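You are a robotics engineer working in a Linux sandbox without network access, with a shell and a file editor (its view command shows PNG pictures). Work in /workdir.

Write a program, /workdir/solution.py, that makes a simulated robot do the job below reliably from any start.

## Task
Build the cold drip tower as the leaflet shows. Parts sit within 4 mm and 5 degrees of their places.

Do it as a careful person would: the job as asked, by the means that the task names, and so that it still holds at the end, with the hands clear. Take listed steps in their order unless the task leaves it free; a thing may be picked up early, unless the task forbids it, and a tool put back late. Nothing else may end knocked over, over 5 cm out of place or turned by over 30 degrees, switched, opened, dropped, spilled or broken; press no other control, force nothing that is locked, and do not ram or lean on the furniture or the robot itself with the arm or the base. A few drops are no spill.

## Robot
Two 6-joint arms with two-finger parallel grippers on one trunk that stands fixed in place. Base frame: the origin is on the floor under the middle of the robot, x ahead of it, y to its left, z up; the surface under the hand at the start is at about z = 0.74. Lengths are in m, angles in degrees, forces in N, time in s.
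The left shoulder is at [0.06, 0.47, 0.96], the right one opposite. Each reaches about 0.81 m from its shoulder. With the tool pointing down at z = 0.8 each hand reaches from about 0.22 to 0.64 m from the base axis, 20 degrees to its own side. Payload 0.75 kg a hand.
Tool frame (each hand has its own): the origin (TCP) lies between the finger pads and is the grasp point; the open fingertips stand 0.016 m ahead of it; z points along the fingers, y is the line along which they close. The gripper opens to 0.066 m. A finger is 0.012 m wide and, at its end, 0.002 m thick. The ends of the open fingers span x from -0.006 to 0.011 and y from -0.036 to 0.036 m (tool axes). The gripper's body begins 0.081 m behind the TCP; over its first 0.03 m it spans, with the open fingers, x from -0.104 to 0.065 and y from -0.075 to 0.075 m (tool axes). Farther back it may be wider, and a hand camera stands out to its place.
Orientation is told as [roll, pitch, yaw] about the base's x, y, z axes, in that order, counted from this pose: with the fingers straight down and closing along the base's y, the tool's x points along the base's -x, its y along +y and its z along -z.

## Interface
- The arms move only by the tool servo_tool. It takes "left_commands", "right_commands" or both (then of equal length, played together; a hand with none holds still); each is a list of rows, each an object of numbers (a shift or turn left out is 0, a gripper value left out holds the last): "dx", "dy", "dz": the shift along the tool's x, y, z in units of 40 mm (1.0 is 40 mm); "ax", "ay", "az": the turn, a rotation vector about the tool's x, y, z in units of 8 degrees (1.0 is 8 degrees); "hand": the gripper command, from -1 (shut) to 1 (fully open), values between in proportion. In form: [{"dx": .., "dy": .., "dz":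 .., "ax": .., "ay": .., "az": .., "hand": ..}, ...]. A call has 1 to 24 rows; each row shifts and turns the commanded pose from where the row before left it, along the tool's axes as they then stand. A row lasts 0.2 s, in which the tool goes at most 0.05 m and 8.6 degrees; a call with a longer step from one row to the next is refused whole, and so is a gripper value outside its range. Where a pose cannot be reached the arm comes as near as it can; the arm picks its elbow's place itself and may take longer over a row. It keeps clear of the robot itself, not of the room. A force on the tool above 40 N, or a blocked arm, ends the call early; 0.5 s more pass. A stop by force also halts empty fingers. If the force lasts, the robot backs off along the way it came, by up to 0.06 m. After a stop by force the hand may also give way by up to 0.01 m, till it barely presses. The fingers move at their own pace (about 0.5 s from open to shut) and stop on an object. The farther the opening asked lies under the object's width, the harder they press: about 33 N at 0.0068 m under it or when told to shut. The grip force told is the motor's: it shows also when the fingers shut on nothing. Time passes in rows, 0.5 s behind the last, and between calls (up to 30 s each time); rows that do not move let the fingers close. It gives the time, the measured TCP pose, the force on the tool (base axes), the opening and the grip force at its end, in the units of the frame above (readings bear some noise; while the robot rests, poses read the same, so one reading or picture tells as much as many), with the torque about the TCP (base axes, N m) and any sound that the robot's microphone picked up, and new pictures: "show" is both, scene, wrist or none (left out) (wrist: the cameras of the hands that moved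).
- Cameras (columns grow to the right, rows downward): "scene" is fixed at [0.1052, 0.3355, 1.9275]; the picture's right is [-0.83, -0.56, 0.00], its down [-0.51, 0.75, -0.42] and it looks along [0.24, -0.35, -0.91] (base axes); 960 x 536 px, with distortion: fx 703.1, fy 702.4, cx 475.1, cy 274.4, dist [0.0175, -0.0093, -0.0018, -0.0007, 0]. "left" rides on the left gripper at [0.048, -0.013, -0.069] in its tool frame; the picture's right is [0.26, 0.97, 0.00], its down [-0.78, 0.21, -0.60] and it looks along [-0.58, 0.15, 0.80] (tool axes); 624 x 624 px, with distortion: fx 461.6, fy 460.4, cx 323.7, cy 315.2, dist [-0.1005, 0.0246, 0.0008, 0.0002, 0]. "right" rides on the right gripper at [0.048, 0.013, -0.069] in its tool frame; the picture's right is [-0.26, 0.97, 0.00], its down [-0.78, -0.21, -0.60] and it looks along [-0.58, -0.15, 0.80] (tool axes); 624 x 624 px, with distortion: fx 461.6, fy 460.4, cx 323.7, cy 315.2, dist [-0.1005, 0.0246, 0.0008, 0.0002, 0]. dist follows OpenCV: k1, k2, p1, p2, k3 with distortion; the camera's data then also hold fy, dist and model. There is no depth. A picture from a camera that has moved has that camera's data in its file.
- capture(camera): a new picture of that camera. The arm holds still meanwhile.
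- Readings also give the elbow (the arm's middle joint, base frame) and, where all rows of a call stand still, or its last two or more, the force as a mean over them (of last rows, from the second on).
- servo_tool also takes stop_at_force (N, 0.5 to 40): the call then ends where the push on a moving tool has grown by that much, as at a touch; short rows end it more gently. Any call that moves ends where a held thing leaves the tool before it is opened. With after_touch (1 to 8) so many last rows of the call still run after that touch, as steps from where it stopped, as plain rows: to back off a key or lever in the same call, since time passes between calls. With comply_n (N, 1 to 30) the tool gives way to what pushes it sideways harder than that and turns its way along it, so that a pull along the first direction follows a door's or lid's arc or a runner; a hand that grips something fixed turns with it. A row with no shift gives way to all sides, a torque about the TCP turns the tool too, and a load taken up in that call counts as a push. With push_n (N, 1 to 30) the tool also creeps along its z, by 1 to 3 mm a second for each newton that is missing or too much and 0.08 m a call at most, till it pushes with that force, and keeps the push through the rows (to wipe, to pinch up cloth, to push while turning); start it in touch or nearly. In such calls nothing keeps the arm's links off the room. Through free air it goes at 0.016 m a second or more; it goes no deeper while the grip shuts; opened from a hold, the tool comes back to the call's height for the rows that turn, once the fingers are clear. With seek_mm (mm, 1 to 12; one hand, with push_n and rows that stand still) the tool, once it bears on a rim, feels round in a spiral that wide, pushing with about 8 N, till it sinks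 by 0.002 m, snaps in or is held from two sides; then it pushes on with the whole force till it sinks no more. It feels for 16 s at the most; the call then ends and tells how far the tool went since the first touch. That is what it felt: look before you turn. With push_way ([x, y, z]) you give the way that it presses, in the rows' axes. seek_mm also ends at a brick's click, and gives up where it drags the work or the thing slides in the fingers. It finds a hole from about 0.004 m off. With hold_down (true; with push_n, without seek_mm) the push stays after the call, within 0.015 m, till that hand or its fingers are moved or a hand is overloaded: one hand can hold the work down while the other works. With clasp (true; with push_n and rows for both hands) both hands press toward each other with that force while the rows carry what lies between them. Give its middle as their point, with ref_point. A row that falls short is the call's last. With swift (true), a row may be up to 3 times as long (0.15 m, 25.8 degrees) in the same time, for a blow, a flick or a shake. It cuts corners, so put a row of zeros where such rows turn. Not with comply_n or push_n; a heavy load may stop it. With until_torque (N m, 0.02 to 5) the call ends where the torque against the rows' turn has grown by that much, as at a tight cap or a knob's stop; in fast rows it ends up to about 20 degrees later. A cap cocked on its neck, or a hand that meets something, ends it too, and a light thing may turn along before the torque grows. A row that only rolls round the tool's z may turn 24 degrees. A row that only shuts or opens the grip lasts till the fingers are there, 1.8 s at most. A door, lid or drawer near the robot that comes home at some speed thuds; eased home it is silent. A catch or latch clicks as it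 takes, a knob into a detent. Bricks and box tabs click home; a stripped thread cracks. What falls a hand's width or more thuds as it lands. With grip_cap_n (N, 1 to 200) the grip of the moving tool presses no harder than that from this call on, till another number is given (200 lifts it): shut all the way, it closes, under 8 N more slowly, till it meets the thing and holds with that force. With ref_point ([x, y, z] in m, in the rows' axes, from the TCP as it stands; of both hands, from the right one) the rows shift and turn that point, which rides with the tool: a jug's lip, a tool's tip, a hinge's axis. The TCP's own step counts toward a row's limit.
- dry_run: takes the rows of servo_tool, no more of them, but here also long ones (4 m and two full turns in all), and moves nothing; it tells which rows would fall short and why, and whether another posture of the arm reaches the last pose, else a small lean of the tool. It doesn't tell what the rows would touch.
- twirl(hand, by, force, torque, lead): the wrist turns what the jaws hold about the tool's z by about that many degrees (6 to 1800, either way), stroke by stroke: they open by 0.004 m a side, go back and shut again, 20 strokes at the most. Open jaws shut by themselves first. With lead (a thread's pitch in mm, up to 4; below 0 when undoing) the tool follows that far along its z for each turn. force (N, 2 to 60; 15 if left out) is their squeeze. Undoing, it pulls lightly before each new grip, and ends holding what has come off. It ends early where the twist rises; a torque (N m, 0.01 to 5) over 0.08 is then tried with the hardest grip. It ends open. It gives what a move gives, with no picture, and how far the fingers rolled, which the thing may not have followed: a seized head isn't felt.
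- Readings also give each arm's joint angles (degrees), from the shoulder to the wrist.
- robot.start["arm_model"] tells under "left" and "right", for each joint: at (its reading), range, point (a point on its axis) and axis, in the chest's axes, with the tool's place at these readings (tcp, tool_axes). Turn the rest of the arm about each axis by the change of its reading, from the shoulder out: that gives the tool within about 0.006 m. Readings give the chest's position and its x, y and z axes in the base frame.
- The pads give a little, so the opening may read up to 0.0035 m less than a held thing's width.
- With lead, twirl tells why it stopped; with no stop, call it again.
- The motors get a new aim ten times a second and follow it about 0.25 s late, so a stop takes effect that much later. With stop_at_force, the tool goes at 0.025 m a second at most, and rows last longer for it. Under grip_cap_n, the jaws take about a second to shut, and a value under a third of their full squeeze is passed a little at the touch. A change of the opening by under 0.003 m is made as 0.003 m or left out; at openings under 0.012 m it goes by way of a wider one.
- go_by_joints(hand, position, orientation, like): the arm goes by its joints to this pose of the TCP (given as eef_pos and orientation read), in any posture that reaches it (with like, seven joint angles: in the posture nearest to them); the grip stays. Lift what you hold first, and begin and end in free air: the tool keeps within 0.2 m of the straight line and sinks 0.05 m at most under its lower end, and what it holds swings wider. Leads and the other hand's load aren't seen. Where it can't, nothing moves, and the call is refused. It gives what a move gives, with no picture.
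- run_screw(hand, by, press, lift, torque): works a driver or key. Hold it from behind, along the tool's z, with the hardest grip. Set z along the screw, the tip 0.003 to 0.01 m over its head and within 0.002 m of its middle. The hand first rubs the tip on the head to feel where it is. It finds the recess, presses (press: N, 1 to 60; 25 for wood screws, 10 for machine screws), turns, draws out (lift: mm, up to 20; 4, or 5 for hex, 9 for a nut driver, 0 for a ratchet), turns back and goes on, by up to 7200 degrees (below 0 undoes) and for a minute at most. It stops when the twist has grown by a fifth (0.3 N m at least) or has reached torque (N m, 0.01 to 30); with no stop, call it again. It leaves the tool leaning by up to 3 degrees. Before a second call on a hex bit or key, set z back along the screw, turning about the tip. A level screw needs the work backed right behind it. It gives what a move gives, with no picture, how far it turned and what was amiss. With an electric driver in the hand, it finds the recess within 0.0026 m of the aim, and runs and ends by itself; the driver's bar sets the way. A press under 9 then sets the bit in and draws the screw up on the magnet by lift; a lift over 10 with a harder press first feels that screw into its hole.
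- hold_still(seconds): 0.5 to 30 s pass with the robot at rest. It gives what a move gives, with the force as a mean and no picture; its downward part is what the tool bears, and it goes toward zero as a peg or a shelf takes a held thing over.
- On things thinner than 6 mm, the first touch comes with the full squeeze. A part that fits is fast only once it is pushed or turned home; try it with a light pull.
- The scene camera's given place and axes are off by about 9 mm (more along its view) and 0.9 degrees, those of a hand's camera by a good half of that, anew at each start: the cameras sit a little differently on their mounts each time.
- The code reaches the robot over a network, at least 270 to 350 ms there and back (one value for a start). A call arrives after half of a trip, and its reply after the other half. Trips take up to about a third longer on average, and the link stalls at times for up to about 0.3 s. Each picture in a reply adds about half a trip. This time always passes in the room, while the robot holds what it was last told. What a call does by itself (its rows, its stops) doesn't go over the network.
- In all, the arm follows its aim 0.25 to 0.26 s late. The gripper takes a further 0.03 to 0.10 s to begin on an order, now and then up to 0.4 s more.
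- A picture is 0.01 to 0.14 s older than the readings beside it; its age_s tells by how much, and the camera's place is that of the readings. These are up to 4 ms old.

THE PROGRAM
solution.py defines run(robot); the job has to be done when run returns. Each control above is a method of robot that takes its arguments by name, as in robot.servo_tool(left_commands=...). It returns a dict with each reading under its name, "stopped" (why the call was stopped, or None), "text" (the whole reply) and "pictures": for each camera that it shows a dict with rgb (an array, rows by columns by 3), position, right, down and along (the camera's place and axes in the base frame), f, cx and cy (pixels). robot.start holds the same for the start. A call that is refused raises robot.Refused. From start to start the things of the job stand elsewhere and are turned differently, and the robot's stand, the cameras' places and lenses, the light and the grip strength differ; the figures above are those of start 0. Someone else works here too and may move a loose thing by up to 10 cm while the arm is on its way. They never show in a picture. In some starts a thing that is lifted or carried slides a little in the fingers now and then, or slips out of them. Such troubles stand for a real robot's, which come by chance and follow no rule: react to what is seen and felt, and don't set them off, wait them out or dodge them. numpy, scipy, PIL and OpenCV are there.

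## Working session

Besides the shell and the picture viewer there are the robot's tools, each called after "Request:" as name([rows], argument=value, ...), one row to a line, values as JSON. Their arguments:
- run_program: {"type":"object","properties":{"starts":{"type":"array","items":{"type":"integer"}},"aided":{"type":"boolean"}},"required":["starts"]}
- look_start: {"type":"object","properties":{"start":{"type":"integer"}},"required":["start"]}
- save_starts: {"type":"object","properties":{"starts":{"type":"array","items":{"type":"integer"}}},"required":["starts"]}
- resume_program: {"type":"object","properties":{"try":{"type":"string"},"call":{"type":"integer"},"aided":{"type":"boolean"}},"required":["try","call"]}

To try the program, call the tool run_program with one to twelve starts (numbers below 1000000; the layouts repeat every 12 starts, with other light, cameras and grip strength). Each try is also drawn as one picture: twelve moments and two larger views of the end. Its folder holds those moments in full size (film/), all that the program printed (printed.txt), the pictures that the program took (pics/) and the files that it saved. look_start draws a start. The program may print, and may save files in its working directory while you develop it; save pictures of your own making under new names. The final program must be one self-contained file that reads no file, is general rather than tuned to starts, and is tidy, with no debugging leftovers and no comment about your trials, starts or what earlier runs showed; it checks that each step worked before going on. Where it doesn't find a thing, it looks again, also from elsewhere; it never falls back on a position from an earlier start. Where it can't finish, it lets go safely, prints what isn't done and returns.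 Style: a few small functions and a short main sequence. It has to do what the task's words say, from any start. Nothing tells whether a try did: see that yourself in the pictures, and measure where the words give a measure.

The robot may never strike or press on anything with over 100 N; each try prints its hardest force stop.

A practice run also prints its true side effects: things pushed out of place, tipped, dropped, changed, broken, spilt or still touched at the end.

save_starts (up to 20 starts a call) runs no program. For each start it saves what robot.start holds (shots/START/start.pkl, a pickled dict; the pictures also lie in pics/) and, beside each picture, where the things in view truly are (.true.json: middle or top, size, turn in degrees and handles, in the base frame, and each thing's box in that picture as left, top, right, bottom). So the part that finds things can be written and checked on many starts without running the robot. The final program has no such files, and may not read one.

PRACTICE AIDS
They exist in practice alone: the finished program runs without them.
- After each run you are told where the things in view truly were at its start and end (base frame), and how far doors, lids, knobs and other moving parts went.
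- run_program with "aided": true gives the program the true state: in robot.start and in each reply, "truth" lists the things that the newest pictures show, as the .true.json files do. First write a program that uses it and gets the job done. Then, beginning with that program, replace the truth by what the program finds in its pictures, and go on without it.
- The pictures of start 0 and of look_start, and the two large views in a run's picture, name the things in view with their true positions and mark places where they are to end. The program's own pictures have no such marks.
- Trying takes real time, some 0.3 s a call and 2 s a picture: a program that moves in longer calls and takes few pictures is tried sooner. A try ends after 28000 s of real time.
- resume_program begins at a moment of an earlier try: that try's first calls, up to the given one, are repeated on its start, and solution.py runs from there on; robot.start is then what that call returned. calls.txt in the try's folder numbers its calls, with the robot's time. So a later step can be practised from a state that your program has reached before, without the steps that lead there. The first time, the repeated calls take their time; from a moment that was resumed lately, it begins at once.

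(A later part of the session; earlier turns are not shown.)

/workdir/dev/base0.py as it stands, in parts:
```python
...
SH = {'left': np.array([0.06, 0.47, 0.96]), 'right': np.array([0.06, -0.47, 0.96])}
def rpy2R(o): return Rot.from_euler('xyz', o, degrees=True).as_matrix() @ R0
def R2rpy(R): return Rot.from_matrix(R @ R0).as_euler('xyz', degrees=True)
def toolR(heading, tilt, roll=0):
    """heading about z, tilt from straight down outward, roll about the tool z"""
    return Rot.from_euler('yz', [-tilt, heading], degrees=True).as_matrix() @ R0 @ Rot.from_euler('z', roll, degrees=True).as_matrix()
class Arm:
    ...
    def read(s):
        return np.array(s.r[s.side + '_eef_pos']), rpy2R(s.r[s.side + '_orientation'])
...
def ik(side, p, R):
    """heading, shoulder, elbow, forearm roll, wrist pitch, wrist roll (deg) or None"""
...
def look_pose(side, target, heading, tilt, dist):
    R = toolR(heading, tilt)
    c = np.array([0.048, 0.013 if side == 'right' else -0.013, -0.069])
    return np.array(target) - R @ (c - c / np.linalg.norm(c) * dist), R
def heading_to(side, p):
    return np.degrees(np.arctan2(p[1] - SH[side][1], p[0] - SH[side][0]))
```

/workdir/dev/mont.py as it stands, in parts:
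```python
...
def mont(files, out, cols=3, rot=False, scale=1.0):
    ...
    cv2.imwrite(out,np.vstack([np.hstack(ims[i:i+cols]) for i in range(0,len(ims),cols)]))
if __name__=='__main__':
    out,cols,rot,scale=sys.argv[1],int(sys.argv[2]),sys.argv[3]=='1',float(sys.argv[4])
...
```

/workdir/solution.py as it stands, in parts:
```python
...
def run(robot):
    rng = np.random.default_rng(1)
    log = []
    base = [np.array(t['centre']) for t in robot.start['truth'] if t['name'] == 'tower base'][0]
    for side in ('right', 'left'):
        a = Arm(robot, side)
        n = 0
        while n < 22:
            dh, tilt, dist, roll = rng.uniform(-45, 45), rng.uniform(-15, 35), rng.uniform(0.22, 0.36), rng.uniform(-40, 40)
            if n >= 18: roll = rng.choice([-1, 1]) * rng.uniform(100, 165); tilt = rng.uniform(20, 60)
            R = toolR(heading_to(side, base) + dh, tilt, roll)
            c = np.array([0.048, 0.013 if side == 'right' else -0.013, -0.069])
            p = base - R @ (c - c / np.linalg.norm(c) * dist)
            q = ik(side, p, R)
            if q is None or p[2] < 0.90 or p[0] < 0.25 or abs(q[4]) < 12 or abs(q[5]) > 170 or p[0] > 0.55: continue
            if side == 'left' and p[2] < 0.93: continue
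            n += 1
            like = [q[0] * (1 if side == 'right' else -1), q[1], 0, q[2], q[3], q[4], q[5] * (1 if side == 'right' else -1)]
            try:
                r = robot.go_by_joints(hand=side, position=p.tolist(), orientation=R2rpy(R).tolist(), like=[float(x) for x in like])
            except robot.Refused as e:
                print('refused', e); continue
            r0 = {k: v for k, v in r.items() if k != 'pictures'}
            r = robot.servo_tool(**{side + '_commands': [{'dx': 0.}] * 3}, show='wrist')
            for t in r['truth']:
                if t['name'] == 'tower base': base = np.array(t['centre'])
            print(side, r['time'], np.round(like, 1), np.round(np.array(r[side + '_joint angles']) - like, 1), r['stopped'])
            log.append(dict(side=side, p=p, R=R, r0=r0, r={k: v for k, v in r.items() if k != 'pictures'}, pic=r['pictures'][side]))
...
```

View /workdir/v/a.png

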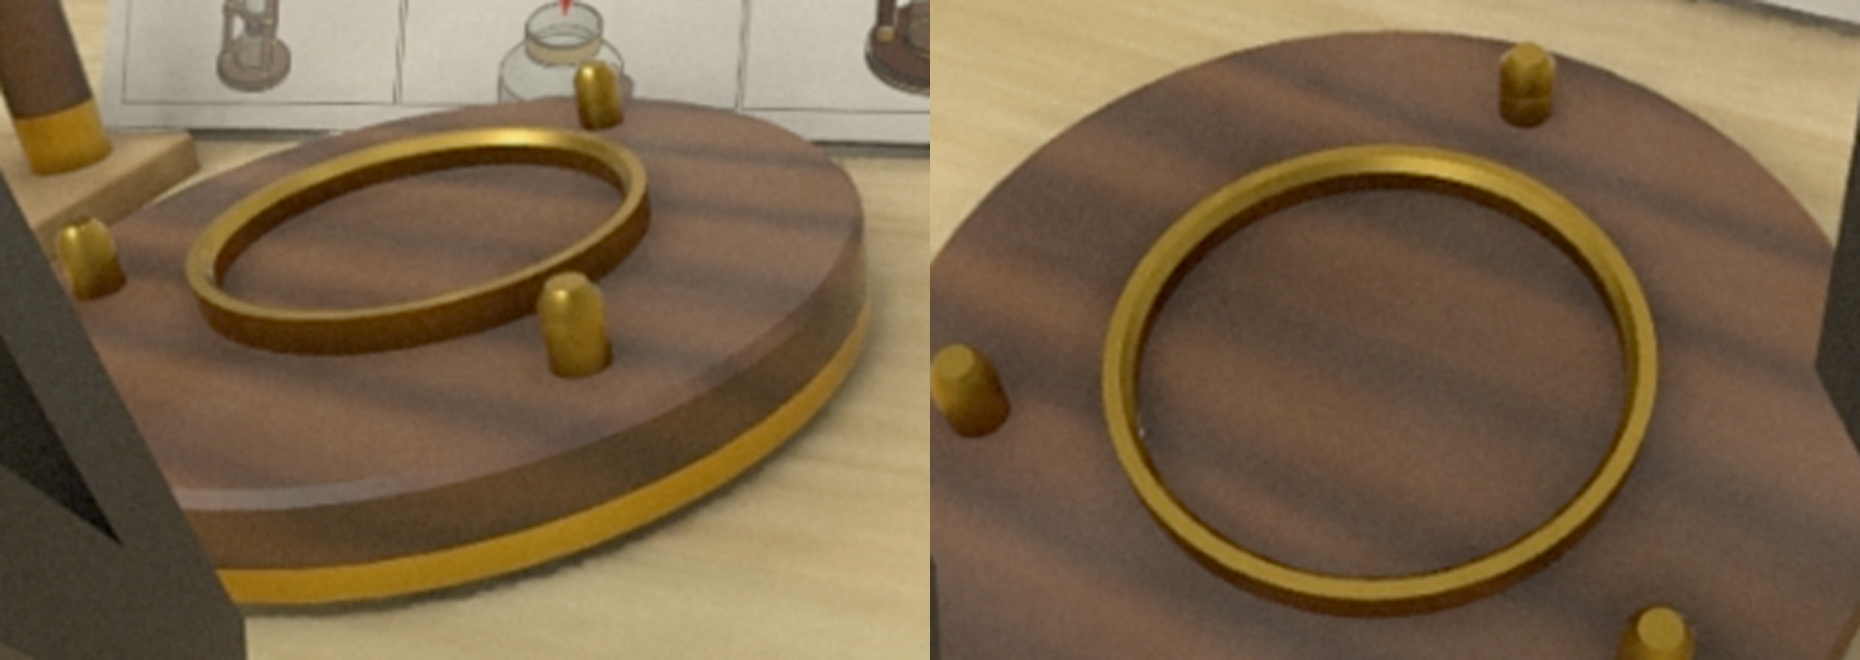

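```bash
cd /workdir; cat > dev/fit0.py <<'EOF'
import numpy as np, cv2, pickle
from scipy.spatial.transform import Rotation as Rot
from scipy.ndimage import map_coordinates
from scipy.optimize import least_squares
class View:
    def __init__(s, pic):
        s.c = np.array(pic['position'], float)
        A = np.array([pic['right'], pic['down'], pic['along']], float).T
        u, _, vt = np.linalg.svd(A); s.A = u @ vt
        s.c0, s.A0 = s.c.copy(), s.A.copy()
        s.f = np.array([pic['f'], pic['fy']]); s.o = np.array([pic['cx'], pic['cy']]); s.k = pic['dist']
        s.rgb = pic['rgb']
        s.img = cv2.GaussianBlur(s.rgb.astype(np.float32), (0, 0), 0.8)
        s.free = np.ones(s.rgb.shape[:2], np.uint8)
    def pix(s, X):
        z = np.maximum(X[..., 2], 1e-3)
        x, y = X[..., 0] / z, X[..., 1] / z
        r2 = np.minimum(x * x + y * y, 2); k1, k2, p1, p2, k3 = s.k
        g = 1 + r2 * (k1 + r2 * (k2 + r2 * k3))
        return np.stack([x * g + 2 * p1 * x * y + p2 * (r2 + 2 * x * x), y * g + p1 * (r2 + 2 * y * y) + 2 * p2 * x * y], -1) * s.f + s.o
    def project(s, P, c=None, A=None):
        return s.pix((P - (s.c if c is None else c)) @ (s.A if A is None else A))
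    def ray(s, uv):
        K = np.array([[s.f[0], 0, s.o[0]], [0, s.f[1], s.o[1]], [0, 0, 1]])
        x = cv2.undistortPoints(np.array(uv, float).reshape(-1, 1, 2), K, np.array(s.k))[:, 0]
        return np.c_[x, np.ones(len(x))]
    def sample(s, uv, img=None):
        img = s.img if img is None else img
        return cv2.remap(img, uv[..., 0].astype(np.float32), uv[..., 1].astype(np.float32), cv2.INTER_LINEAR, borderMode=cv2.BORDER_REPLICATE)
    def edges(s, P, T, reach):
        uv = s.project(P); t = s.project(P + 1e-4 * T) - uv
        t /= np.linalg.norm(t, axis=1, keepdims=True) + 1e-12
        n = t[:, ::-1] * [1, -1]
        k = np.arange(-reach - 1.5, reach + 1.51, 0.5)
        prof = sum(s.sample(uv[:, None] + k[:, None] * n[:, None] + a * t[:, None]) for a in (-1.5, 0, 1.5)) / 3
        g = np.linalg.norm(prof[:, 2:] - prof[:, :-2], axis=2); k = k[1:-1]
        peak = (g[:, 1:-1] >= g[:, :-2]) & (g[:, 1:-1] > g[:, 2:])
        sc = peak * np.sqrt(g[:, 1:-1]) * np.exp(-0.5 * (k[1:-1] / (0.8 * reach))**2)
        i = sc.argmax(1) + 1; j = np.arange(len(P))
        a, b, c = g[j, i - 1], g[j, i], g[j, i + 1]
        d = k[i] + 0.25 * (a - c) / np.minimum(a - 2 * b + c, -1e-6)
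        h, w = s.free.shape
        ok = (sc.max(1) > 0) & (b > 3) & (uv > 4).all(1) & (uv < [w - 5, h - 5]).all(1)
        ok &= s.free[np.clip(uv[:, 1], 0, h - 1).astype(int), np.clip(uv[:, 0], 0, w - 1).astype(int)] > 0
        return uv + d[:, None] * n, n, np.where(ok, np.minimum(b / 12, 1), 0)
    def mask_fingers(s):
        im = s.img; dark = ((im.max(2) < 62) & (im[..., 0] - im[..., 2] < 0.33 * im[..., 0] + 3)).astype(np.uint8)
        dark = cv2.morphologyEx(dark, cv2.MORPH_OPEN, np.ones((7, 7)))
        n, lab = cv2.connectedComponents(dark)
        ids = set(lab[-1]) | set(lab[300:, 0]) | set(lab[200:, -1]); ids.discard(0)
        s.free = 1 - cv2.dilate(np.isin(lab, list(ids)).astype(np.uint8), np.ones((9, 9)))
def circ(r, z, ang, xy=(0, 0)):
    P = np.c_[xy[0] + r * np.cos(ang), xy[1] + r * np.sin(ang), np.full(len(ang), z)]
    return P, np.c_[-np.sin(ang), np.cos(ang), 0 * ang]
def arc(eye, a, b, n, which, xy=(0, 0), margin=0.12):
    """angles at which the cone a->b (r,z), outward normal to the right of a->b, faces the eye (which=1) or not (-1)"""
    e = eye - [xy[0], xy[1], 0]; ph = np.arctan2(e[1], e[0]); D = np.hypot(e[0], e[1])
    nr, nz = b[1] - a[1], -(b[0] - a[0])
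    ang = ph + (np.arange(n) + 0.5) / n * 2 * np.pi
    f = (nr * (D * np.cos(ang - ph) - a[0]) + nz * (e[2] - a[1])) / np.hypot(nr, nz) / np.linalg.norm(e - [0, 0, a[1]])
    return ang[which * f > margin] if which else ang
def sil(eye, a, b, n, xy=(0, 0)):
    e = eye - [xy[0], xy[1], 0]; ph = np.arctan2(e[1], e[0]); D = np.hypot(e[0], e[1])
    nr, nz = b[1] - a[1], -(b[0] - a[0])
    c = (a[0] - nz / nr * (e[2] - a[1])) / D
    Ps, Ts = [], []
    t = (np.arange(n) + 0.7) / (n + 0.4)
    for sg in (-1, 1):
        an = ph + sg * np.arccos(np.clip(c, -1, 1))
        A_, B_ = [np.array([xy[0] + q[0] * np.cos(an), xy[1] + q[0] * np.sin(an), q[1]]) for q in (a, b)]
        Ps.append(A_ + t[:, None] * (B_ - A_)); Ts.append(np.tile((B_ - A_) / np.linalg.norm(B_ - A_), (n, 1)))
    return np.vstack(Ps), np.vstack(Ts)
def draw(v, P, scale=2, pts=None, crop=True):
    im = cv2.resize((255 * (v.rgb[..., ::-1] / 255.)**0.7).astype('uint8'), None, fx=scale, fy=scale, interpolation=cv2.INTER_CUBIC)
    uv = (v.project(P) + 0.5) * scale - 0.5
    for p in uv: cv2.circle(im, tuple(np.round(p * 8).astype(int)), 8, (0, 255, 0), -1, cv2.LINE_AA, 3)
    if pts is not None:
        for p in (pts + 0.5) * scale - 0.5: cv2.circle(im, tuple(np.round(p * 8).astype(int)), 6, (0, 0, 255), -1, cv2.LINE_AA, 3)
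    if crop:
        lo = np.maximum(uv.min(0) - 15, 0).astype(int); hi = (uv.max(0) + 15).astype(int)
        im = im[lo[1]:hi[1], lo[0]:hi[0]]
    return cv2.rotate(im, cv2.ROTATE_180)
EOF
cat > dev/geo_base.py <<'EOF'
import sys; sys.path.insert(0,'dev')
from fit0 import *; from mont import mont
names='zband zside rtop ztop rring zring rin zin Rstud rstud rtip zcyl'.split()
G0=np.array([6,17,81,20,43,27,39.5,24,65,5,3,31])/1000
def layout(eye,G):
    zb,zs,rt,zt,rr,zr,ri,zi,Rs,rs,rtip,zc=G
    L=[('c',0,arc(eye,(.083,0),(.083,zb),60,1,margin=.2)),('c',1,arc(eye,(.083,0),(.083,zb),90,1,margin=.2)),
       ('c',2,arc(eye,(.083,zs),(rt,zt),120,-1,margin=0.02)),
       ('c',3,np.intersect1d(arc(eye,(.083,zs),(rt,zt),120,1,margin=0.02),arc(eye,(.083,0),(.083,zb),120,-1,margin=0.0))),
       ('c',4,arc(eye,(rr,zt),(rr,zr),90,0)),('c',5,arc(eye,(ri,zr),(ri,zt),90,1,margin=.2))]
    return L
def model(eye,G,L):
    zb,zs,rt,zt,rr,zr,ri,zi,Rs,rs,rtip,zc=G
    C=[(.083,0),(.083,zb),(rt,zt),(.083,zs),(rr,zr),(ri,zi)]
    out=[circ(*C[i],ang) for _,i,ang in L]
    for k in range(3):
        xy=Rs*np.array([np.cos(k*2*np.pi/3),np.sin(k*2*np.pi/3)])
        out.append(sil(eye,(rs,zt),(rs,zc),5,xy)); out.append(sil(eye,(rs,zc),(rtip,.036),2,xy))
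        ph=np.arctan2(eye[1]-xy[1],eye[0]-xy[0])
        out.append(circ(rtip,.036,ph+np.pi+np.linspace(-.9,.9,3),xy))
    return np.vstack([o[0] for o in out]),np.vstack([o[1] for o in out])
def upd(v,x):
    # rotate camera about the part's origin, and shift
    Q=Rot.from_rotvec(x[3:]).as_matrix()
    return Q@v.c+x[:3],Q@v.A
def refine(v,G,reaches):
    for reach in reaches:
        L=layout(v.c,G); P,T=model(v.c,G,L)
        q,n,w=v.edges(P,T,reach)
        f=lambda x:np.r_[w*((v.project(P,*upd(v,x))-q)*n).sum(1), x[3:]*5,x[:3]*10]
        r=least_squares(f,np.zeros(6),loss='cauchy',f_scale=max(.4,reach/5),x_scale=[1e-3]*3+[1e-2]*3,max_nfev=15)
        v.c,v.A=upd(v,r.x)
    v.data=(v.c.copy(),L,q,n,w)
    res=r.fun[:-6][w>0]/w[w>0]
    return np.mean(abs(res)<.7)
def coarse(v,G):
    L=layout(v.c,G); P,T=model(v.c,G,L)
    gx=cv2.Sobel(cv2.GaussianBlur(v.img[...,1],(0,0),2),-1,1,0)/8*v.free; gy=cv2.Sobel(cv2.GaussianBlur(v.img[...,1],(0,0),2),-1,0,1)/8*v.free
    uv=v.project(P); t=v.project(P+1e-4*T)-uv; t/=np.linalg.norm(t,axis=1,keepdims=True); n=t[:,::-1]*[1,-1]
    o=np.mgrid[-70:71:2,-70:71:2].reshape(2,-1).T
    g=v.sample(uv[None]+o[:,None],np.dstack([gx,gy]))
    s=np.minimum(abs((g*n).sum(2)),4).mean(1); d=o[s.argmax()]
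    u0=v.project(np.zeros(3)); a,b=v.ray([u0,u0+d]); 
    Q=Rot.align_vectors([a/np.linalg.norm(a)],[b/np.linalg.norm(b)])[0].as_matrix()
    v.A=v.A@Q
def load(run):
    out=[]
    for e in pickle.load(open(run+'/log.pkl','rb')):
        t=[t for t in e['r']['truth'] if t['name']=='tower base']
        if not t: continue
        t=t[0]; v=View(e['pic']); v.mask_fingers(); v.e=e
        v.B=Rot.from_euler('z',t['yaw']+90,degrees=True).as_matrix(); v.b=np.array(t['centre'][:2]+[.74])
        v.c=v.B.T@(v.c-v.b); v.A=v.B.T@v.A
        out.append(v)
    return out
if __name__=='__main__':
    V=load('runs/005_start7')+load('runs/005_start1'); G=G0.copy()
    for v in V: coarse(v,G); v.q=refine(v,G,[12,9,6,4,3])
    for it in range(4):
        good=[v for v in V if v.q>np.percentile([u.q for u in V],25)]
        # Schur step on geometry
        H=np.zeros((12,12)); b=np.zeros(12)
        for v in good:
            eye,L,q,n,w=v.data
            f=lambda x,G:w*((v.project(model(eye,G,L)[0],*upd(v,x))-q)*n).sum(1)
            r=f(np.zeros(6),G); ww=1/np.sqrt(1+(r/.5)**2)
            Jx=np.array([(f(e*1e-5,G)-r)/1e-5 for e in np.eye(6)]).T*ww[:,None]; Jg=np.array([(f(np.zeros(6),G+e*1e-5)-r)/1e-5 for e in np.eye(12)]).T*ww[:,None]
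            Jg-=Jx@np.linalg.lstsq(Jx,Jg,rcond=None)[0]; H+=Jg.T@Jg; b+=Jg.T@(r*ww)
        G-=1.5*np.linalg.solve(H+np.eye(12)*1e6,b)
        print(dict(zip(names,(G*1000).round(2).tolist())))
        for v in V: v.q=refine(v,G,[4,2.5])
        print(np.round(np.percentile([v.q for v in V],[5,25,50,75]),2))
    pickle.dump([(v.c,v.A,v.q) for v in V],open('v/basefit.pkl','wb'))
    mont([draw(v,model(v.c,G,layout(v.c,G))[0],2) for v in V[:18:3]],'v/a.png',3)
EOF
time python3 dev/geo_base.py
```

```text
{'zband': 7.04, 'zside': 17.4, 'rtop': 82.39, 'ztop': 17.72, 'rring': 43.17, 'zring': 26.37, 'rin': 38.85, 'zin': 23.94, 'Rstud': 64.32, 'rstud': 4.89, 'rtip': 2.13, 'zcyl': 28.99}
[0.88 0.91 0.93 0.95]
{'zband': 6.59, 'zside': 17.27, 'rtop': 82.39, 'ztop': 17.73, 'rring': 43.12, 'zring': 26.59, 'rin': 39.0, 'zin': 24.06, 'Rstud': 64.14, 'rstud': 4.89, 'rtip': 1.96, 'zcyl': 29.02}
[0.88 0.92 0.94 0.95]
{'zband': 6.84, 'zside': 17.47, 'rtop': 82.65, 'ztop': 18.14, 'rring': 43.15, 'zring': 26.65, 'rin': 38.96, 'zin': 24.16, 'Rstud': 64.13, 'rstud': 4.87, 'rtip': 1.9, 'zcyl': 29.24}
[0.89 0.92 0.94 0.96]
{'zband': 6.84, 'zside': 17.93, 'rtop': 82.45, 'ztop': 18.29, 'rring': 43.17, 'zring': 26.86, 'rin': 38.94, 'zin': 24.49, 'Rstud': 64.15, 'rstud': 4.88, 'rtip': 1.96, 'zcyl': 29.55}
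[0.88 0.92 0.94 0.96]
real	0m21.780s
user	0m20.484s
sys	0m2.080s
```

View /workdir/v/a.png

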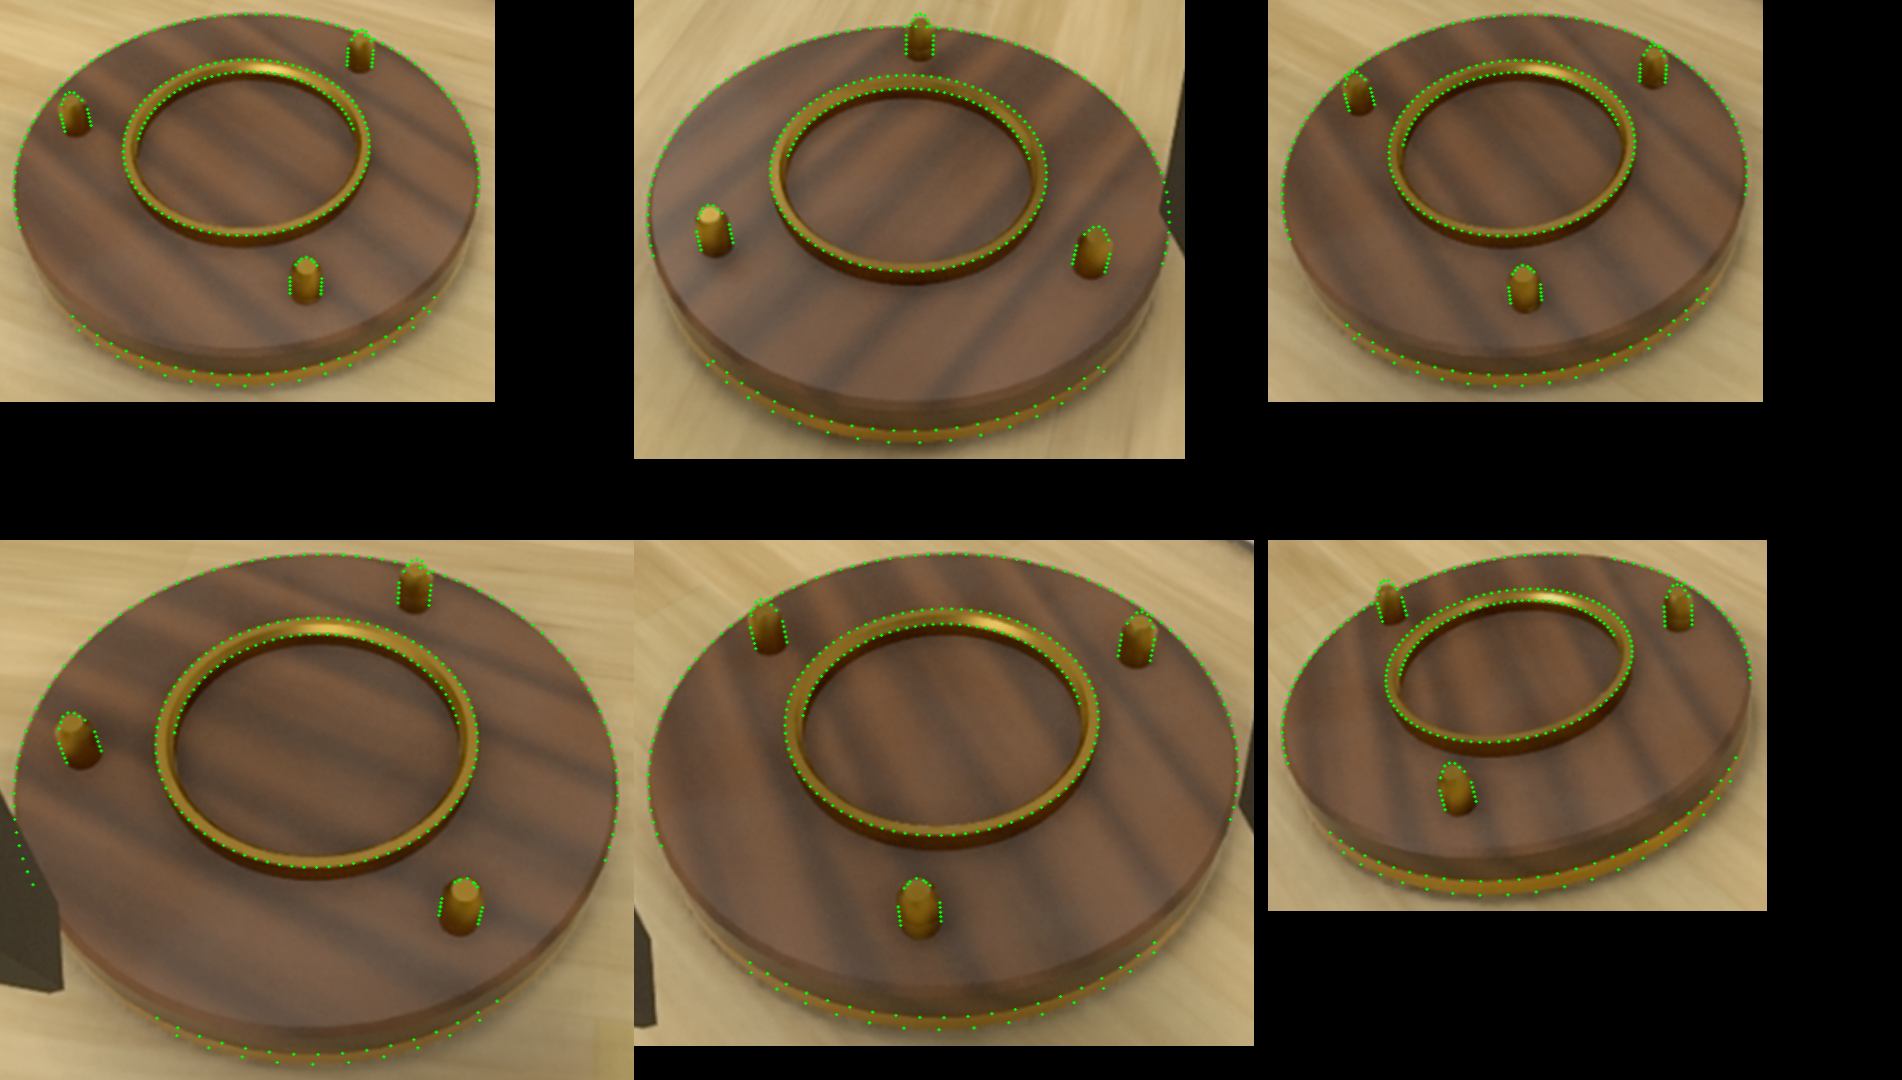

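```bash
cd /workdir; cat > dev/kinerr.py <<'EOF'
import sys; sys.path.insert(0,'dev')
from geo_base import *
exec(open('dev/base0.py').read())
np.set_printoptions(linewidth=200,suppress=True)
V=load('runs/005_start7')+load('runs/005_start1')
F=pickle.load(open('v/basefit.pkl','rb'))
D=[]
for i,(v,(c,A,q)) in enumerate(zip(V,F)):
    c=v.B@c+v.b; A=v.B@A; e=v.e; s=e['side']
    p=np.array(e['r'][s+'_eef_pos']); R=rpy2R(e['r'][s+'_orientation'])
    Q=A@v.A0.T; tcp=c+Q@(p-v.c0)
    qq=np.array(e['r'][s+'_joint angles'])[[0,1,3,4,5,6]]
    if s=='left': qq*=[-1,1,1,-1,1,-1]
    H=Rot.from_euler('z',qq[0],degrees=True).as_matrix()
    D.append(dict(run=v.b[0],side=s,q=qq,p=p,R=R,c=c,A=A,c0=v.c0,A0=v.A0,good=q,b=v.b,qc=ik(s,e['p'],e['R'])))
    if v.b[0]>.45: print(s[0],qq.round(0),'%.2f'%q,'rot(head)',(H.T@Rot.from_matrix(Q).as_rotvec(degrees=True)).round(1),'rot(tool)',(R.T@Rot.from_matrix(Q).as_rotvec(degrees=True)).round(1),'tcp(head)',(H.T@(tcp-p)*1000).round(1))
pickle.dump(D,open('v/kin.pkl','wb'))
EOF
python3 dev/kinerr.py
```

```text
r [60. 24. 80. -3. 72. 20.] 0.90 rot(head) [ 0.1  1.  -2.5] rot(tool) [0.4 1.1 2.4] tcp(head) [-5.7 -1.3 -3. ]
r [57. 42. 53. -0. 87. 22.] 0.94 rot(head) [-0.2  1.  -2.7] rot(tool) [0.4 0.9 2.7] tcp(head) [-5.6 -0.5 -2.6]
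r [ 48.  26.  86.   6.  61. -16.] 0.89 rot(head) [ 0.2  1.6 -2.2] rot(tool) [-0.2  1.4  2.3] tcp(head) [-6.1 -1.8 -4.4]
r [ 37.  45.  49.   4.  84. -87.] 0.94 rot(head) [-0.6  1.6 -2.5] rot(tool) [-1.4  0.8  2.6] tcp(head) [-2.7 -6.7 -4. ]
r [ 45.  38.  55.  -1.  92. -43.] 0.96 rot(head) [-0.5  1.3 -2.6] rot(tool) [-0.7  1.2  2.6] tcp(head) [-6.1 -5.6 -2.9]
r [ 51.  31.  71.  -0.  80. -14.] 0.95 rot(head) [-0.3  1.3 -2.5] rot(tool) [-0.1  1.3  2.5] tcp(head) [-6.7 -3.4 -3.2]
r [53. 21. 86.  1. 69. -1.] 0.92 rot(head) [ 0.1  1.4 -2.4] rot(tool) [0.1 1.4 2.4] tcp(head) [-6.2 -1.8 -3.5]
r [ 42.  39.  60.   1.  81. -61.] 0.94 rot(head) [-0.4  1.5 -2.5] rot(tool) [-1.   1.1  2.6] tcp(head) [-4.7 -6.1 -3.8]
r [58. 28. 78. -2. 70. 15.] 0.92 rot(head) [ 0.2  1.1 -2.4] rot(tool) [0.3 1.2 2.4] tcp(head) [-5.8 -1.6 -3.1]
r [57. 46. 50. -0. 84. 32.] 0.96 rot(head) [-0.1  1.  -2.7] rot(tool) [0.6 0.9 2.7] tcp(head) [-5.   0.4 -2.5]
r [ 52.  42.  43.  -0. 105.  -8.] 0.96 rot(head) [-0.7  1.  -2.8] rot(tool) [0.  1.  2.9] tcp(head) [-7.7 -2.9 -2.2]
r [59. 49. 43.  0. 89. 41.] 0.94 rot(head) [-0.2  1.  -2.8] rot(tool) [0.7 0.7 2.8] tcp(head) [-4.5  0.6 -2.3]
r [ 51.  34.  73.   1.  71. -12.] 0.94 rot(head) [-0.1  1.4 -2.5] rot(tool) [-0.1  1.4  2.5] tcp(head) [-6.1 -2.5 -3.1]
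r [68. 30. 72. -9. 76. 46.] 0.88 rot(head) [ 0.1  0.6 -2.7] rot(tool) [0.6 0.7 2.6] tcp(head) [-3.9 -0.2 -2. ]
r [62. 36. 54. -0. 92. 36.] 0.95 rot(head) [-0.2  0.9 -2.8] rot(tool) [0.6 0.6 2.8] tcp(head) [-5.4  0.  -2.6]
r [ 41.  17.  99.  12.  55. -36.] 0.85 rot(head) [ 0.2  2.  -1.8] rot(tool) [-0.7  1.5  2.2] tcp(head) [-5.8 -3.  -4.7]
r [56. 25. 79. -0. 73.  8.] 0.95 rot(head) [ 0.1  1.2 -2.4] rot(tool) [0.2 1.2 2.4] tcp(head) [-6.  -1.8 -3.1]
r [ 51.  43.  56.   1.  84. -10.] 0.95 rot(head) [-0.3  1.2 -2.5] rot(tool) [-0.   1.2  2.6] tcp(head) [-6.5 -2.9 -3. ]
r [ 69.  30.  75. -23.  45. 145.] 0.95 rot(head) [ 0.9 -0.  -2.5] rot(tool) [ 0.2 -0.9  2.5] tcp(head) [ 4.1 -2.2 -2. ]
r [ 61.  19. 105. -67.  38. -57.] 0.96 rot(head) [ 0.4 -1.2 -2.4] rot(tool) [-0.8  0.9  2.4] tcp(head) [  1.1 -10.2   1.6]
r [ 36.  16. 122. -88. -42. 158.] 0.89 rot(head) [ 0.2  1.8 -1.7] rot(tool) [ 0.7 -0.8  2.2] tcp(head) [ 2.5  2.4 -3.6]
r [ 39.  18.  90.  -6.  52. -90.] 0.91 rot(head) [ 0.3  1.2 -2.3] rot(tool) [-1.4  0.4  2.2] tcp(head) [-1.2 -7.3 -4.4]
l [-59.  38.  48.   2. 103. -25.] 0.93 rot(head) [0.3 1.2 0.4] rot(tool) [-0.7  1.  -0.4] tcp(head) [-1.5  2.8 -1.2]
l [-48.  37.  55.  -3.  99.   3.] 0.98 rot(head) [0.3 1.2 0.1] rot(tool) [-0.2  1.2 -0.2] tcp(head) [-1.3  2.9 -1.1]
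l [-48.  43.  40.  -6. 109.  -6.] 0.95 rot(head) [0.3 1.1 0.1] rot(tool) [-0.4  1.1 -0.3] tcp(head) [-1.3  2.7 -1.1]
l [-47.  45.  44.   4. 100.  35.] 0.96 rot(head) [0.2 1.1 0.3] rot(tool) [ 0.4  1.  -0.2] tcp(head) [-1.7  2.4 -0.9]
l [-58.  23.  78.   0.  79. -28.] 0.96 rot(head) [0.1 1.3 0.2] rot(tool) [-0.7  1.1 -0.2] tcp(head) [-1.7  3.5 -1.3]
l [-54.  40.  47.  -5. 101. -26.] 0.97 rot(head) [0.3 1.3 0.2] rot(tool) [-0.8  1.  -0.3] tcp(head) [-1.   2.9 -1.1]
l [-56.  30.  72.   0.  79. -25.] 0.95 rot(head) [0.1 1.3 0.3] rot(tool) [-0.6  1.1 -0.3] tcp(head) [-1.2  3.3 -1.1]
l [-44.  43.  38.   5. 109.  51.] 0.94 rot(head) [0.2 1.1 0.2] rot(tool) [ 0.7  0.8 -0.1] tcp(head) [-1.5  2.8 -1. ]
l [-51.  43.  50.  -1.  98.  -1.] 0.97 rot(head) [0.3 1.2 0.3] rot(tool) [-0.2  1.2 -0.3] tcp(head) [-1.2  2.4 -1.1]
l [-56.  13.  98.  -0.  61. -18.] 0.90 rot(head) [-0.1  1.4  0.2] rot(tool) [-0.4  1.3 -0.2] tcp(head) [-1.5  3.4 -1.1]
l [-64.  24.  82.   6.  68. -49.] 0.90 rot(head) [-0.1  1.3  0.3] rot(tool) [-0.9  1.  -0.1] tcp(head) [-2.   4.1 -0.8]
l [-44.  19.  86.   0.  73.  34.] 0.95 rot(head) [0.1 1.3 0.2] rot(tool) [ 0.6  1.2 -0.2] tcp(head) [-1.7  2.5 -1.2]
l [-62.  45.  38.  -1. 100. -58.] 0.94 rot(head) [0.1 1.3 0.2] rot(tool) [-1.1  0.6 -0.3] tcp(head) [-1.2  3.8 -1.3]
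l [-56.  38.  54.  -1.  96. -21.] 0.97 rot(head) [0.2 1.2 0.3] rot(tool) [-0.6  1.  -0.4] tcp(head) [-1.3  2.8 -1.4]
l [-44.  49.  39.   4. 101.  51.] 0.96 rot(head) [0.2 1.1 0.3] rot(tool) [ 0.7  0.8 -0.2] tcp(head) [-1.7  2.2 -0.9]
l [-42.  32.  69.   0.  82.  49.] 0.95 rot(head) [0.2 1.2 0.3] rot(tool) [ 0.8  1.  -0.3] tcp(head) [-1.7  2.1 -1. ]
l [-52.  24.  80.  -0.  78.  -4.] 0.96 rot(head) [0.1 1.3 0.3] rot(tool) [-0.2  1.3 -0.4] tcp(head) [-1.5  2.9 -1.1]
l [-49.  42.  49.   1. 100.  14.] 0.97 rot(head) [0.2 1.1 0.2] rot(tool) [ 0.1  1.1 -0.3] tcp(head) [-1.3  2.6 -0.9]
l [-54.  45.  35.  18.  76. 168.] 0.79 rot(head) [-0.   0.9 -1.4] rot(tool) [-0.6 -0.6  1.5] tcp(head) [-2.6  3.2 -3.4]
l [ -60.   10.  106.   21.   20. -154.] 0.94 rot(head) [-0.1  0.9  0.3] rot(tool) [-0.6 -0.8 -0.1] tcp(head) [-2.7  5.9 -4.4]
l [-79.  29.  88.  62.  49. 163.] 0.93 rot(head) [0.  0.1 0.9] rot(tool) [ 0.1 -0.8 -0.5] tcp(head) [-4.1  6.4  0.6]
l [-65.  23.  92.  51.  34. 157.] 0.97 rot(head) [0.2 0.5 0.8] rot(tool) [ 0.4 -0.8 -0.2] tcp(head) [-3.2  6.6 -2.4]
```

```bash
cd /workdir; cat > dev/kinfit.py <<'EOF'
import sys; sys.path.insert(0,'dev')
from fit0 import *
exec(open('dev/base0.py').read())
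np.set_printoptions(linewidth=200,suppress=True)
D=pickle.load(open('v/kin.pkl','rb'))
def chain(side,q):
    h,q2,q4,q5,q6,q7=np.radians(q); S=SH[side]
    Z=lambda a:Rot.from_rotvec([0,0,a]).as_matrix(); Y=lambda a:Rot.from_rotvec([0,a,0]).as_matrix()
    R1=Z(h); R2=R1@Y(q2); E=S+R2@[.05955,0,.3]; R3=R2@Y(q4); W=E+R3@[0,0,.3]; R4=R3@Z(q5); R5=R4@Y(q6); R6=R5@Z(q7)
    pts=np.array([S,S,E,W,W,W]); ax=np.array([R1[:,2],R1[:,1],R1[:,1],R3[:,2],R4[:,1],R5[:,2]])
    return pts,ax,W+R6[:,2]*.2,R6
def torques(pts,ax,p,R):
    S,E,W=pts[0],pts[2],pts[3]
    m=[((S+E)/2+.2*(E-S),.8,1),((E+W)/2,.6,2),(W+.09*R[:,2]-.012*R[:,0],.9,5)]
    return np.array([sum(np.dot(ax[j],np.cross(c-pts[j],[0,0,-9.8*w])) for c,w,k in m if k>=j) for j in range(6)])
for run in sorted(set(d['run'] for d in D)):
  for side in ('right','left'):
    E=[d for d in D if d['run']==run and d['side']==side and d['good']>.86]
    for d in E:
        d['pts'],d['ax'],p,R=chain(side,d['q']); d['tau']=torques(d['pts'],d['ax'],p,R)
        d['dr']=Rot.from_matrix(d['A']@d['A0'].T).as_rotvec()
        d['dt']=d['c']+d['A']@d['A0'].T@(d['b']-d['c0'])-d['b']   # error at the base
    def design(d,use):
        tw=lambda w,pt:np.r_[w,np.cross(w,d['b']-pt)]
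        J=np.array([tw(d['ax'][j],d['pts'][j]) for j in range(6)]).T
        cols=[];pri=[]
        cols+=list(J.T*np.pi/180); pri+=[1.5]*6
        cols+=[tw(d['R'][:,k],d['c0'])*np.pi/180 for k in range(3)]; pri+=[.5]*3
        cols+=[np.r_[0,0,0,d['R'][:,k]]/1000 for k in range(3)]; pri+=[4]*3
        cols+=[np.r_[0,0,0,np.eye(3)[k]]/1000 for k in range(3)]+[tw(np.eye(3)[2],d['b'])*np.pi/180]; pri+=[.4,.4,.3,.4]
        if 'flex' in use: cols+=[J[:,j]*d['tau'][j]*np.pi/180 for j in range(1,6)]; pri+=[.3,.5,2,2,10]
        if 'play' in use: cols+=[J[:,j]*np.tanh(d['tau'][j]/.03)*np.pi/180 for j in range(3,6)]; pri+=[1]*3
        if 'gain' in use: cols+=[J[:,j]*d['q'][j]/100*np.pi/180 for j in range(6)]; pri+=[1]*6
        if 'tool' in use: cols+=[tw(k,d['p'])*np.pi/180 for k in np.eye(3)]; pri+=[2]*3
        return np.array(cols).T,np.array(pri)
    W=np.r_[[1/np.radians(.1)]*3,[1/.0003]*3]
    for use in ([],['flex'],['flex','play'],['flex','play','gain'],['flex','play','tool']):
        X=np.vstack([design(d,use)[0]*W[:,None] for d in E]); y=np.concatenate([np.r_[d['dr'],d['dt']]*W for d in E]); pri=design(E[0],use)[1]
        x=np.linalg.solve(X.T@X+np.diag(pri**-2.),X.T@y); r=((y-X@x).reshape(-1,6)/W)
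        print(run,side,len(E),use,'rms deg',np.degrees(r[:,:3].std(0)).round(2),'mm',(r[:,3:].std(0)*1000).round(2)); 
        if use in (['flex'],['flex','play']): print('     off',x[:6].round(2),'mrot',x[6:9].round(2),'mpos',x[9:12].round(1),'base',x[12:16].round(1),'rest',x[16:].round(2))
EOF
python3 dev/kinfit.py
```

```text
0.405 right 21 [] rms deg [0.11 0.13 0.08] mm [0.44 0.3  0.38]
0.405 right 21 ['flex'] rms deg [0.1  0.09 0.06] mm [0.41 0.25 0.33]
     off [-0.56  0.66 -0.03  0.69  1.74  3.19] mrot [-0.06  0.35  0.35] mpos [-5.8 -4.   1.4] base [-0.  -0.2 -0.2  0.9] rest [-0.05 -0.12  0.07 -0.01  1.73]
0.405 right 21 ['flex', 'play'] rms deg [0.09 0.09 0.06] mm [0.4  0.23 0.32]
     off [-0.57  0.68 -0.02  0.7   1.73  3.16] mrot [-0.05  0.34  0.37] mpos [-5.8 -4.   1.4] base [-0.1 -0.2 -0.2  0.9] rest [-0.06 -0.12 -0.08 -0.33  5.47  0.03  0.06 -0.2 ]
0.405 right 21 ['flex', 'play', 'gain'] rms deg [0.09 0.07 0.06] mm [0.29 0.22 0.23]
0.405 right 21 ['flex', 'play', 'tool'] rms deg [0.09 0.06 0.05] mm [0.2 0.2 0.3]
0.405 left 21 [] rms deg [0.09 0.09 0.43] mm [0.21 0.19 0.17]
0.405 left 21 ['flex'] rms deg [0.08 0.1  0.42] mm [0.23 0.21 0.23]
     off [ 0.2  -0.1   0.47 -0.92 -0.93  0.16] mrot [-0.01 -0.3   0.07] mpos [ 2.9 -2.   4.2] base [-1.   1.5 -0.6  0.1] rest [ 0.   -0.1   0.45  0.48 -2.79]
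0.405 left 21 ['flex', 'play'] rms deg [0.09 0.09 0.38] mm [0.29 0.18 0.22]
     off [ 0.21 -0.06  0.12 -0.93 -1.03  0.24] mrot [-0.02 -0.3   0.07] mpos [ 3.1 -1.9  3.6] base [-1.   1.5 -0.5  0.1] rest [ 0.01  0.02 -0.05  0.48 27.56  0.04 -0.01 -1.58]
0.405 left 21 ['flex', 'play', 'gain'] rms deg [0.09 0.11 0.34] mm [0.33 0.25 0.23]
0.405 left 21 ['flex', 'play', 'tool'] rms deg [0.08 0.09 0.37] mm [0.3  0.21 0.26]
0.464 right 21 [] rms deg [0.12 0.11 0.08] mm [0.31 0.24 0.35]
0.464 right 21 ['flex'] rms deg [0.09 0.07 0.07] mm [0.2  0.2  0.26]
     off [-0.01  0.09  0.36 -0.62  1.13  2.64] mrot [-0.43  0.16  0.31] mpos [3.8 0.9 3.9] base [0.7 0.8 0.3 0.3] rest [-0.01 -0.16  0.47  0.71  0.8 ]
0.464 right 21 ['flex', 'play'] rms deg [0.09 0.06 0.07] mm [0.19 0.19 0.26]
     off [-0.01  0.08  0.48 -0.62  1.13  2.65] mrot [-0.43  0.17  0.3 ] mpos [3.9 1.  4. ] base [0.7 0.8 0.3 0.3] rest [-0.01 -0.2   0.59  0.67 -2.75 -0.02  0.02  0.24]
0.464 right 21 ['flex', 'play', 'gain'] rms deg [0.08 0.07 0.07] mm [0.17 0.19 0.28]
0.464 right 21 ['flex', 'play', 'tool'] rms deg [0.07 0.06 0.06] mm [0.18 0.17 0.33]
0.464 left 21 [] rms deg [0.08 0.11 0.08] mm [0.27 0.22 0.22]
0.464 left 21 ['flex'] rms deg [0.07 0.09 0.08] mm [0.2  0.21 0.15]
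     off [ 0.27  0.53  0.    0.13  1.   -0.46] mrot [-0.02  0.12 -0.01] mpos [-1.2 -1.2 -0.3] base [ 0.4 -0.4  0.  -0.5] rest [-0.03 -0.05  0.05  0.34  0.87]
0.464 left 21 ['flex', 'play'] rms deg [0.06 0.09 0.06] mm [0.18 0.2  0.17]
     off [ 0.28  0.59 -0.24  0.13  1.01 -0.44] mrot [-0.02  0.1  -0.03] mpos [-1.1 -1.2 -0.6] base [ 0.4 -0.4  0.  -0.5] rest [-0.03  0.   -0.04  0.06  7.25  0.01  0.04 -0.41]
0.464 left 21 ['flex', 'play', 'gain'] rms deg [0.06 0.08 0.06] mm [0.15 0.15 0.18]
0.464 left 21 ['flex', 'play', 'tool'] rms deg [0.05 0.09 0.06] mm [0.16 0.21 0.17]
```

```bash
cd /workdir
cat >> dev/base0.py <<'EOF'
def fk(side, q):
    h, q2, q4, q5, q6, q7 = q
    R2 = Rot.from_euler('ZY', [h, q2], degrees=True).as_matrix(); R3 = Rot.from_euler('ZY', [h, q2 + q4], degrees=True).as_matrix()
    R = R3 @ Rot.from_euler('ZYZ', [q5, q6, q7], degrees=True).as_matrix()
    return SH[side] + R2 @ [.05955, 0, .3] + R3[:, 2] * .3 + R[:, 2] * .2, R
def jump(robot, a, p, R):
    q = ik(a.side, p, R); s = 1 if a.side == 'right' else -1
    a.r = robot.go_by_joints(hand=a.side, position=list(map(float, p)), orientation=R2rpy(R).tolist(), like=[float(x) for x in [s * q[0], q[1], 0, q[2], s * q[3], q[4], s * q[5]]])
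    a.p, a.R = np.array(p, float), R
    return q
EOF
cat dev/base0.py > solution.py; cat >> solution.py <<'EOF'
def run(robot):
    rng = np.random.default_rng(2)
    log = []; pics = []
    A = {s: Arm(robot, s) for s in ('right', 'left')}
    for side, a in A.items():
        sg = 1 if side == 'right' else -1
        jump(robot, a, [0.36, -0.25 * sg, 0.95], toolR(20 * sg, -25))
        for h in (1, 0.5, 0, -0.5, -1, 1):
            r = robot.servo_tool(**{side + '_commands': [{'hand': h}] * 5}, show='wrist')
            pics.append((side, r[side + '_opening'], r['pictures'][side], {k: v for k, v in r.items() if k != 'pictures'}))
        for p, tilt in (([0.33, -0.25, 0.92], 10), ([0.45, -0.12, 0.92], 25), ([0.53, 0.03, 1.0], 48)):
            p = np.array(p) * [1, sg, 1]
            q0 = jump(robot, a, p, toolR(heading_to(side, p), tilt))
            dq = np.zeros(6); s = rng.choice([-1, 1], 6); amp = np.array([1.2, 1.8, 1.8, 1.5, 1.5, 2])
            for k in range(36):
                dq += s * amp * rng.uniform(0.05, 0.45, 6)
                s = np.where(abs(dq) > amp, -np.sign(dq), s)
                pc, Rc = fk(side, q0 + dq)
                rows = a.rows(pc, Rc); a.p, a.R = pc, Rc
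                r = robot.servo_tool(**{side + '_commands': rows})
                r2 = robot.servo_tool(**{side + '_commands': [{'dx': 0.}] * 3}) if k % 6 == 0 else None
                log.append((side, tilt, q0 + dq, r, r2))
        jump(robot, a, [0.33, SH[side][1], 1.05], toolR(0, 0))
    # the left camera looks at the right gripper
    jump(robot, A['right'], [0.38, -0.12, 0.98], toolR(0, 0))
    p, R = look_pose('left', [0.38, -0.12, 1.08], -90, 55, 0.36)
    print(ik('left', p, R))
    jump(robot, A['left'], p, R)
    for roll in (0, 90):
        jump(robot, A['right'], [0.38, -0.12, 0.98], toolR(roll, 0))
        r = robot.servo_tool(left_commands=[{'dx': 0.}] * 3, show='wrist')
        pics.append(('other', roll, r['pictures']['left'], {k: v for k, v in r.items() if k != 'pictures'}))
    pickle.dump((log, pics), open('log.pkl', 'wb'))
EOF
```

```text
(no output)
```

Request:
run_program(starts=[7,3])

```text
start 7: the program ran to its end; ended at 325 s after 280 calls; force stops 0; side effects: none; picture: runs/006_start7/film.png
truly, at the start (base frame, m): tower base middle [0.464, 0.02, 0.758], turned -108.0 degrees; walnut pillar middle [0.493, 0.337, 0.815], turned 105.0 degrees; walnut pillar middle [0.507, 0.283, 0.815], turned 105.0 degrees; walnut pillar middle [0.521, 0.229, 0.815], turned 105.0 degrees; walnut pillar middle [0.547, 0.351, 0.815], turned 105.0 degrees; walnut pillar middle [0.561, 0.297, 0.815], turned 105.0 degrees; walnut pillar middle [0.575, 0.243, 0.815], turned 105.0 degrees; walnut shelf middle [0.356, 0.215, 0.746], turned -90.0 degrees; walnut shelf middle [0.325, 0.366, 0.746], turned 178.0 degrees; glass carafe middle [0.303, -0.017, 0.782], turned -2.0 degrees; grounds chamber middle [0.284, -0.156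, 0.778], turned 71.0 degrees; white filter middle [0.41, -0.169, 0.774], turned -30.0 degrees; water flask middle [0.481, -0.29, 0.785], turned -5.0 degrees; flask lid middle [0.611, -0.258, 0.755], turned -116.0 degrees; peg board middle [0.534, 0.29, 0.751], turned -75.0 degrees
truly, at the end (base frame, m): tower base middle [0.464, 0.02, 0.758], turned -108.0 degrees; walnut pillar middle [0.493, 0.337, 0.815], turned 105.0 degrees; walnut pillar middle [0.507, 0.283, 0.815], turned 105.0 degrees; walnut pillar middle [0.521, 0.229, 0.815], turned 105.0 degrees; walnut pillar middle [0.547, 0.351, 0.815], turned 105.0 degrees; walnut pillar middle [0.561, 0.297, 0.815], turned 105.0 degrees; walnut pillar middle [0.575, 0.243, 0.815], turned 105.0 degrees; walnut shelf middle [0.356, 0.215, 0.746], turned -90.0 degrees; walnut shelf middle [0.325, 0.366, 0.746], turned 178.0 degrees; glass carafe middle [0.303, -0.017, 0.782], turned -2.0 degrees; grounds chamber middle [0.284, -0.156, 0.778], turned 71.0 degrees; white filter middle [0.41, -0.169, 0.774], turned -30.0 degrees; water flask middle [0.481, -0.29, 0.785], turned -5.0 degrees; flask lid middle [0.611, -0.258, 0.755], turned -116.0 degrees; peg board middle [0.534, 0.29, 0.751], turned -75.0 degrees; tower leaflet middle [0.718, 0.06, 0.873], turned -90.0 degrees
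[-29.05832353  -6.33632474 109.67019006 -56.9238335   58.70680501
  84.48269158]

start 3: the program ran to its end; ended at 333 s after 280 calls; force stops 0; side effects: none; picture: runs/006_start3/film.png
truly, at the start (base frame, m): tower base middle [0.484, 0.028, 0.758], turned -72.0 degrees; walnut pillar middle [0.528, 0.307, 0.815], turned 87.0 degrees; walnut pillar middle [0.525, 0.251, 0.815], turned 87.0 degrees; walnut pillar middle [0.522, 0.195, 0.815], turned 87.0 degrees; walnut pillar middle [0.584, 0.304, 0.815], turned 87.0 degrees; walnut pillar middle [0.581, 0.249, 0.815], turned 87.0 degrees; walnut pillar middle [0.578, 0.193, 0.815], turned 87.0 degrees; walnut shelf middle [0.347, 0.235, 0.746], turned -103.0 degrees; walnut shelf middle [0.335, 0.422, 0.746], turned -70.0 degrees; glass carafe middle [0.319, -0.096, 0.782], turned 3.0 degrees; grounds chamber middle [0.304, -0.286, 0.778], turned -31.0 degrees; white filter middle [0.3, 0.048, 0.774], turned -41.0 degrees; water flask middle [0.565, -0.305, 0.785], turned -178.0 degrees; flask lid middle [0.464, -0.246, 0.755], turned -54.0 degrees; door lever middle [0.764, 0.761, 1.021], turned to -0.0 degrees (shut 0.0, open 40.0)
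truly, at the end (base frame, m): tower base middle [0.484, 0.028, 0.758], turned -72.0 degrees; walnut pillar middle [0.528, 0.307, 0.815], turned 87.0 degrees; walnut pillar middle [0.525, 0.251, 0.815], turned 87.0 degrees; walnut pillar middle [0.522, 0.195, 0.815], turned 87.0 degrees; walnut pillar middle [0.584, 0.304, 0.815], turned 87.0 degrees; walnut pillar middle [0.581, 0.249, 0.815], turned 87.0 degrees; walnut pillar middle [0.578, 0.193, 0.815], turned 87.0 degrees; walnut shelf middle [0.347, 0.235, 0.746], turned -103.0 degrees; walnut shelf middle [0.335, 0.422, 0.746], turned -70.0 degrees; glass carafe middle [0.319, -0.096, 0.782], turned 3.0 degrees; grounds chamber middle [0.304, -0.286, 0.778], turned -31.0 degrees; white filter middle [0.3, 0.048, 0.774], turned -41.0 degrees; water flask middle [0.565, -0.305, 0.785], turned -178.0 degrees; flask lid middle [0.464, -0.246, 0.755], turned -54.0 degrees; tower leaflet middle [0.719, 0.045, 0.873], turned -90.0 degrees; peg board middle [0.553, 0.25, 0.751], turned -93.0 degrees
truly, parts that move: door lever turns from 0 (shut) to 40 (open) degrees: -0 at the start, -0 to -0 on the way, -0 at the end
[-29.05832353  -6.33632474 109.67019006 -56.9238335   58.70680501
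  84.48269158]
```

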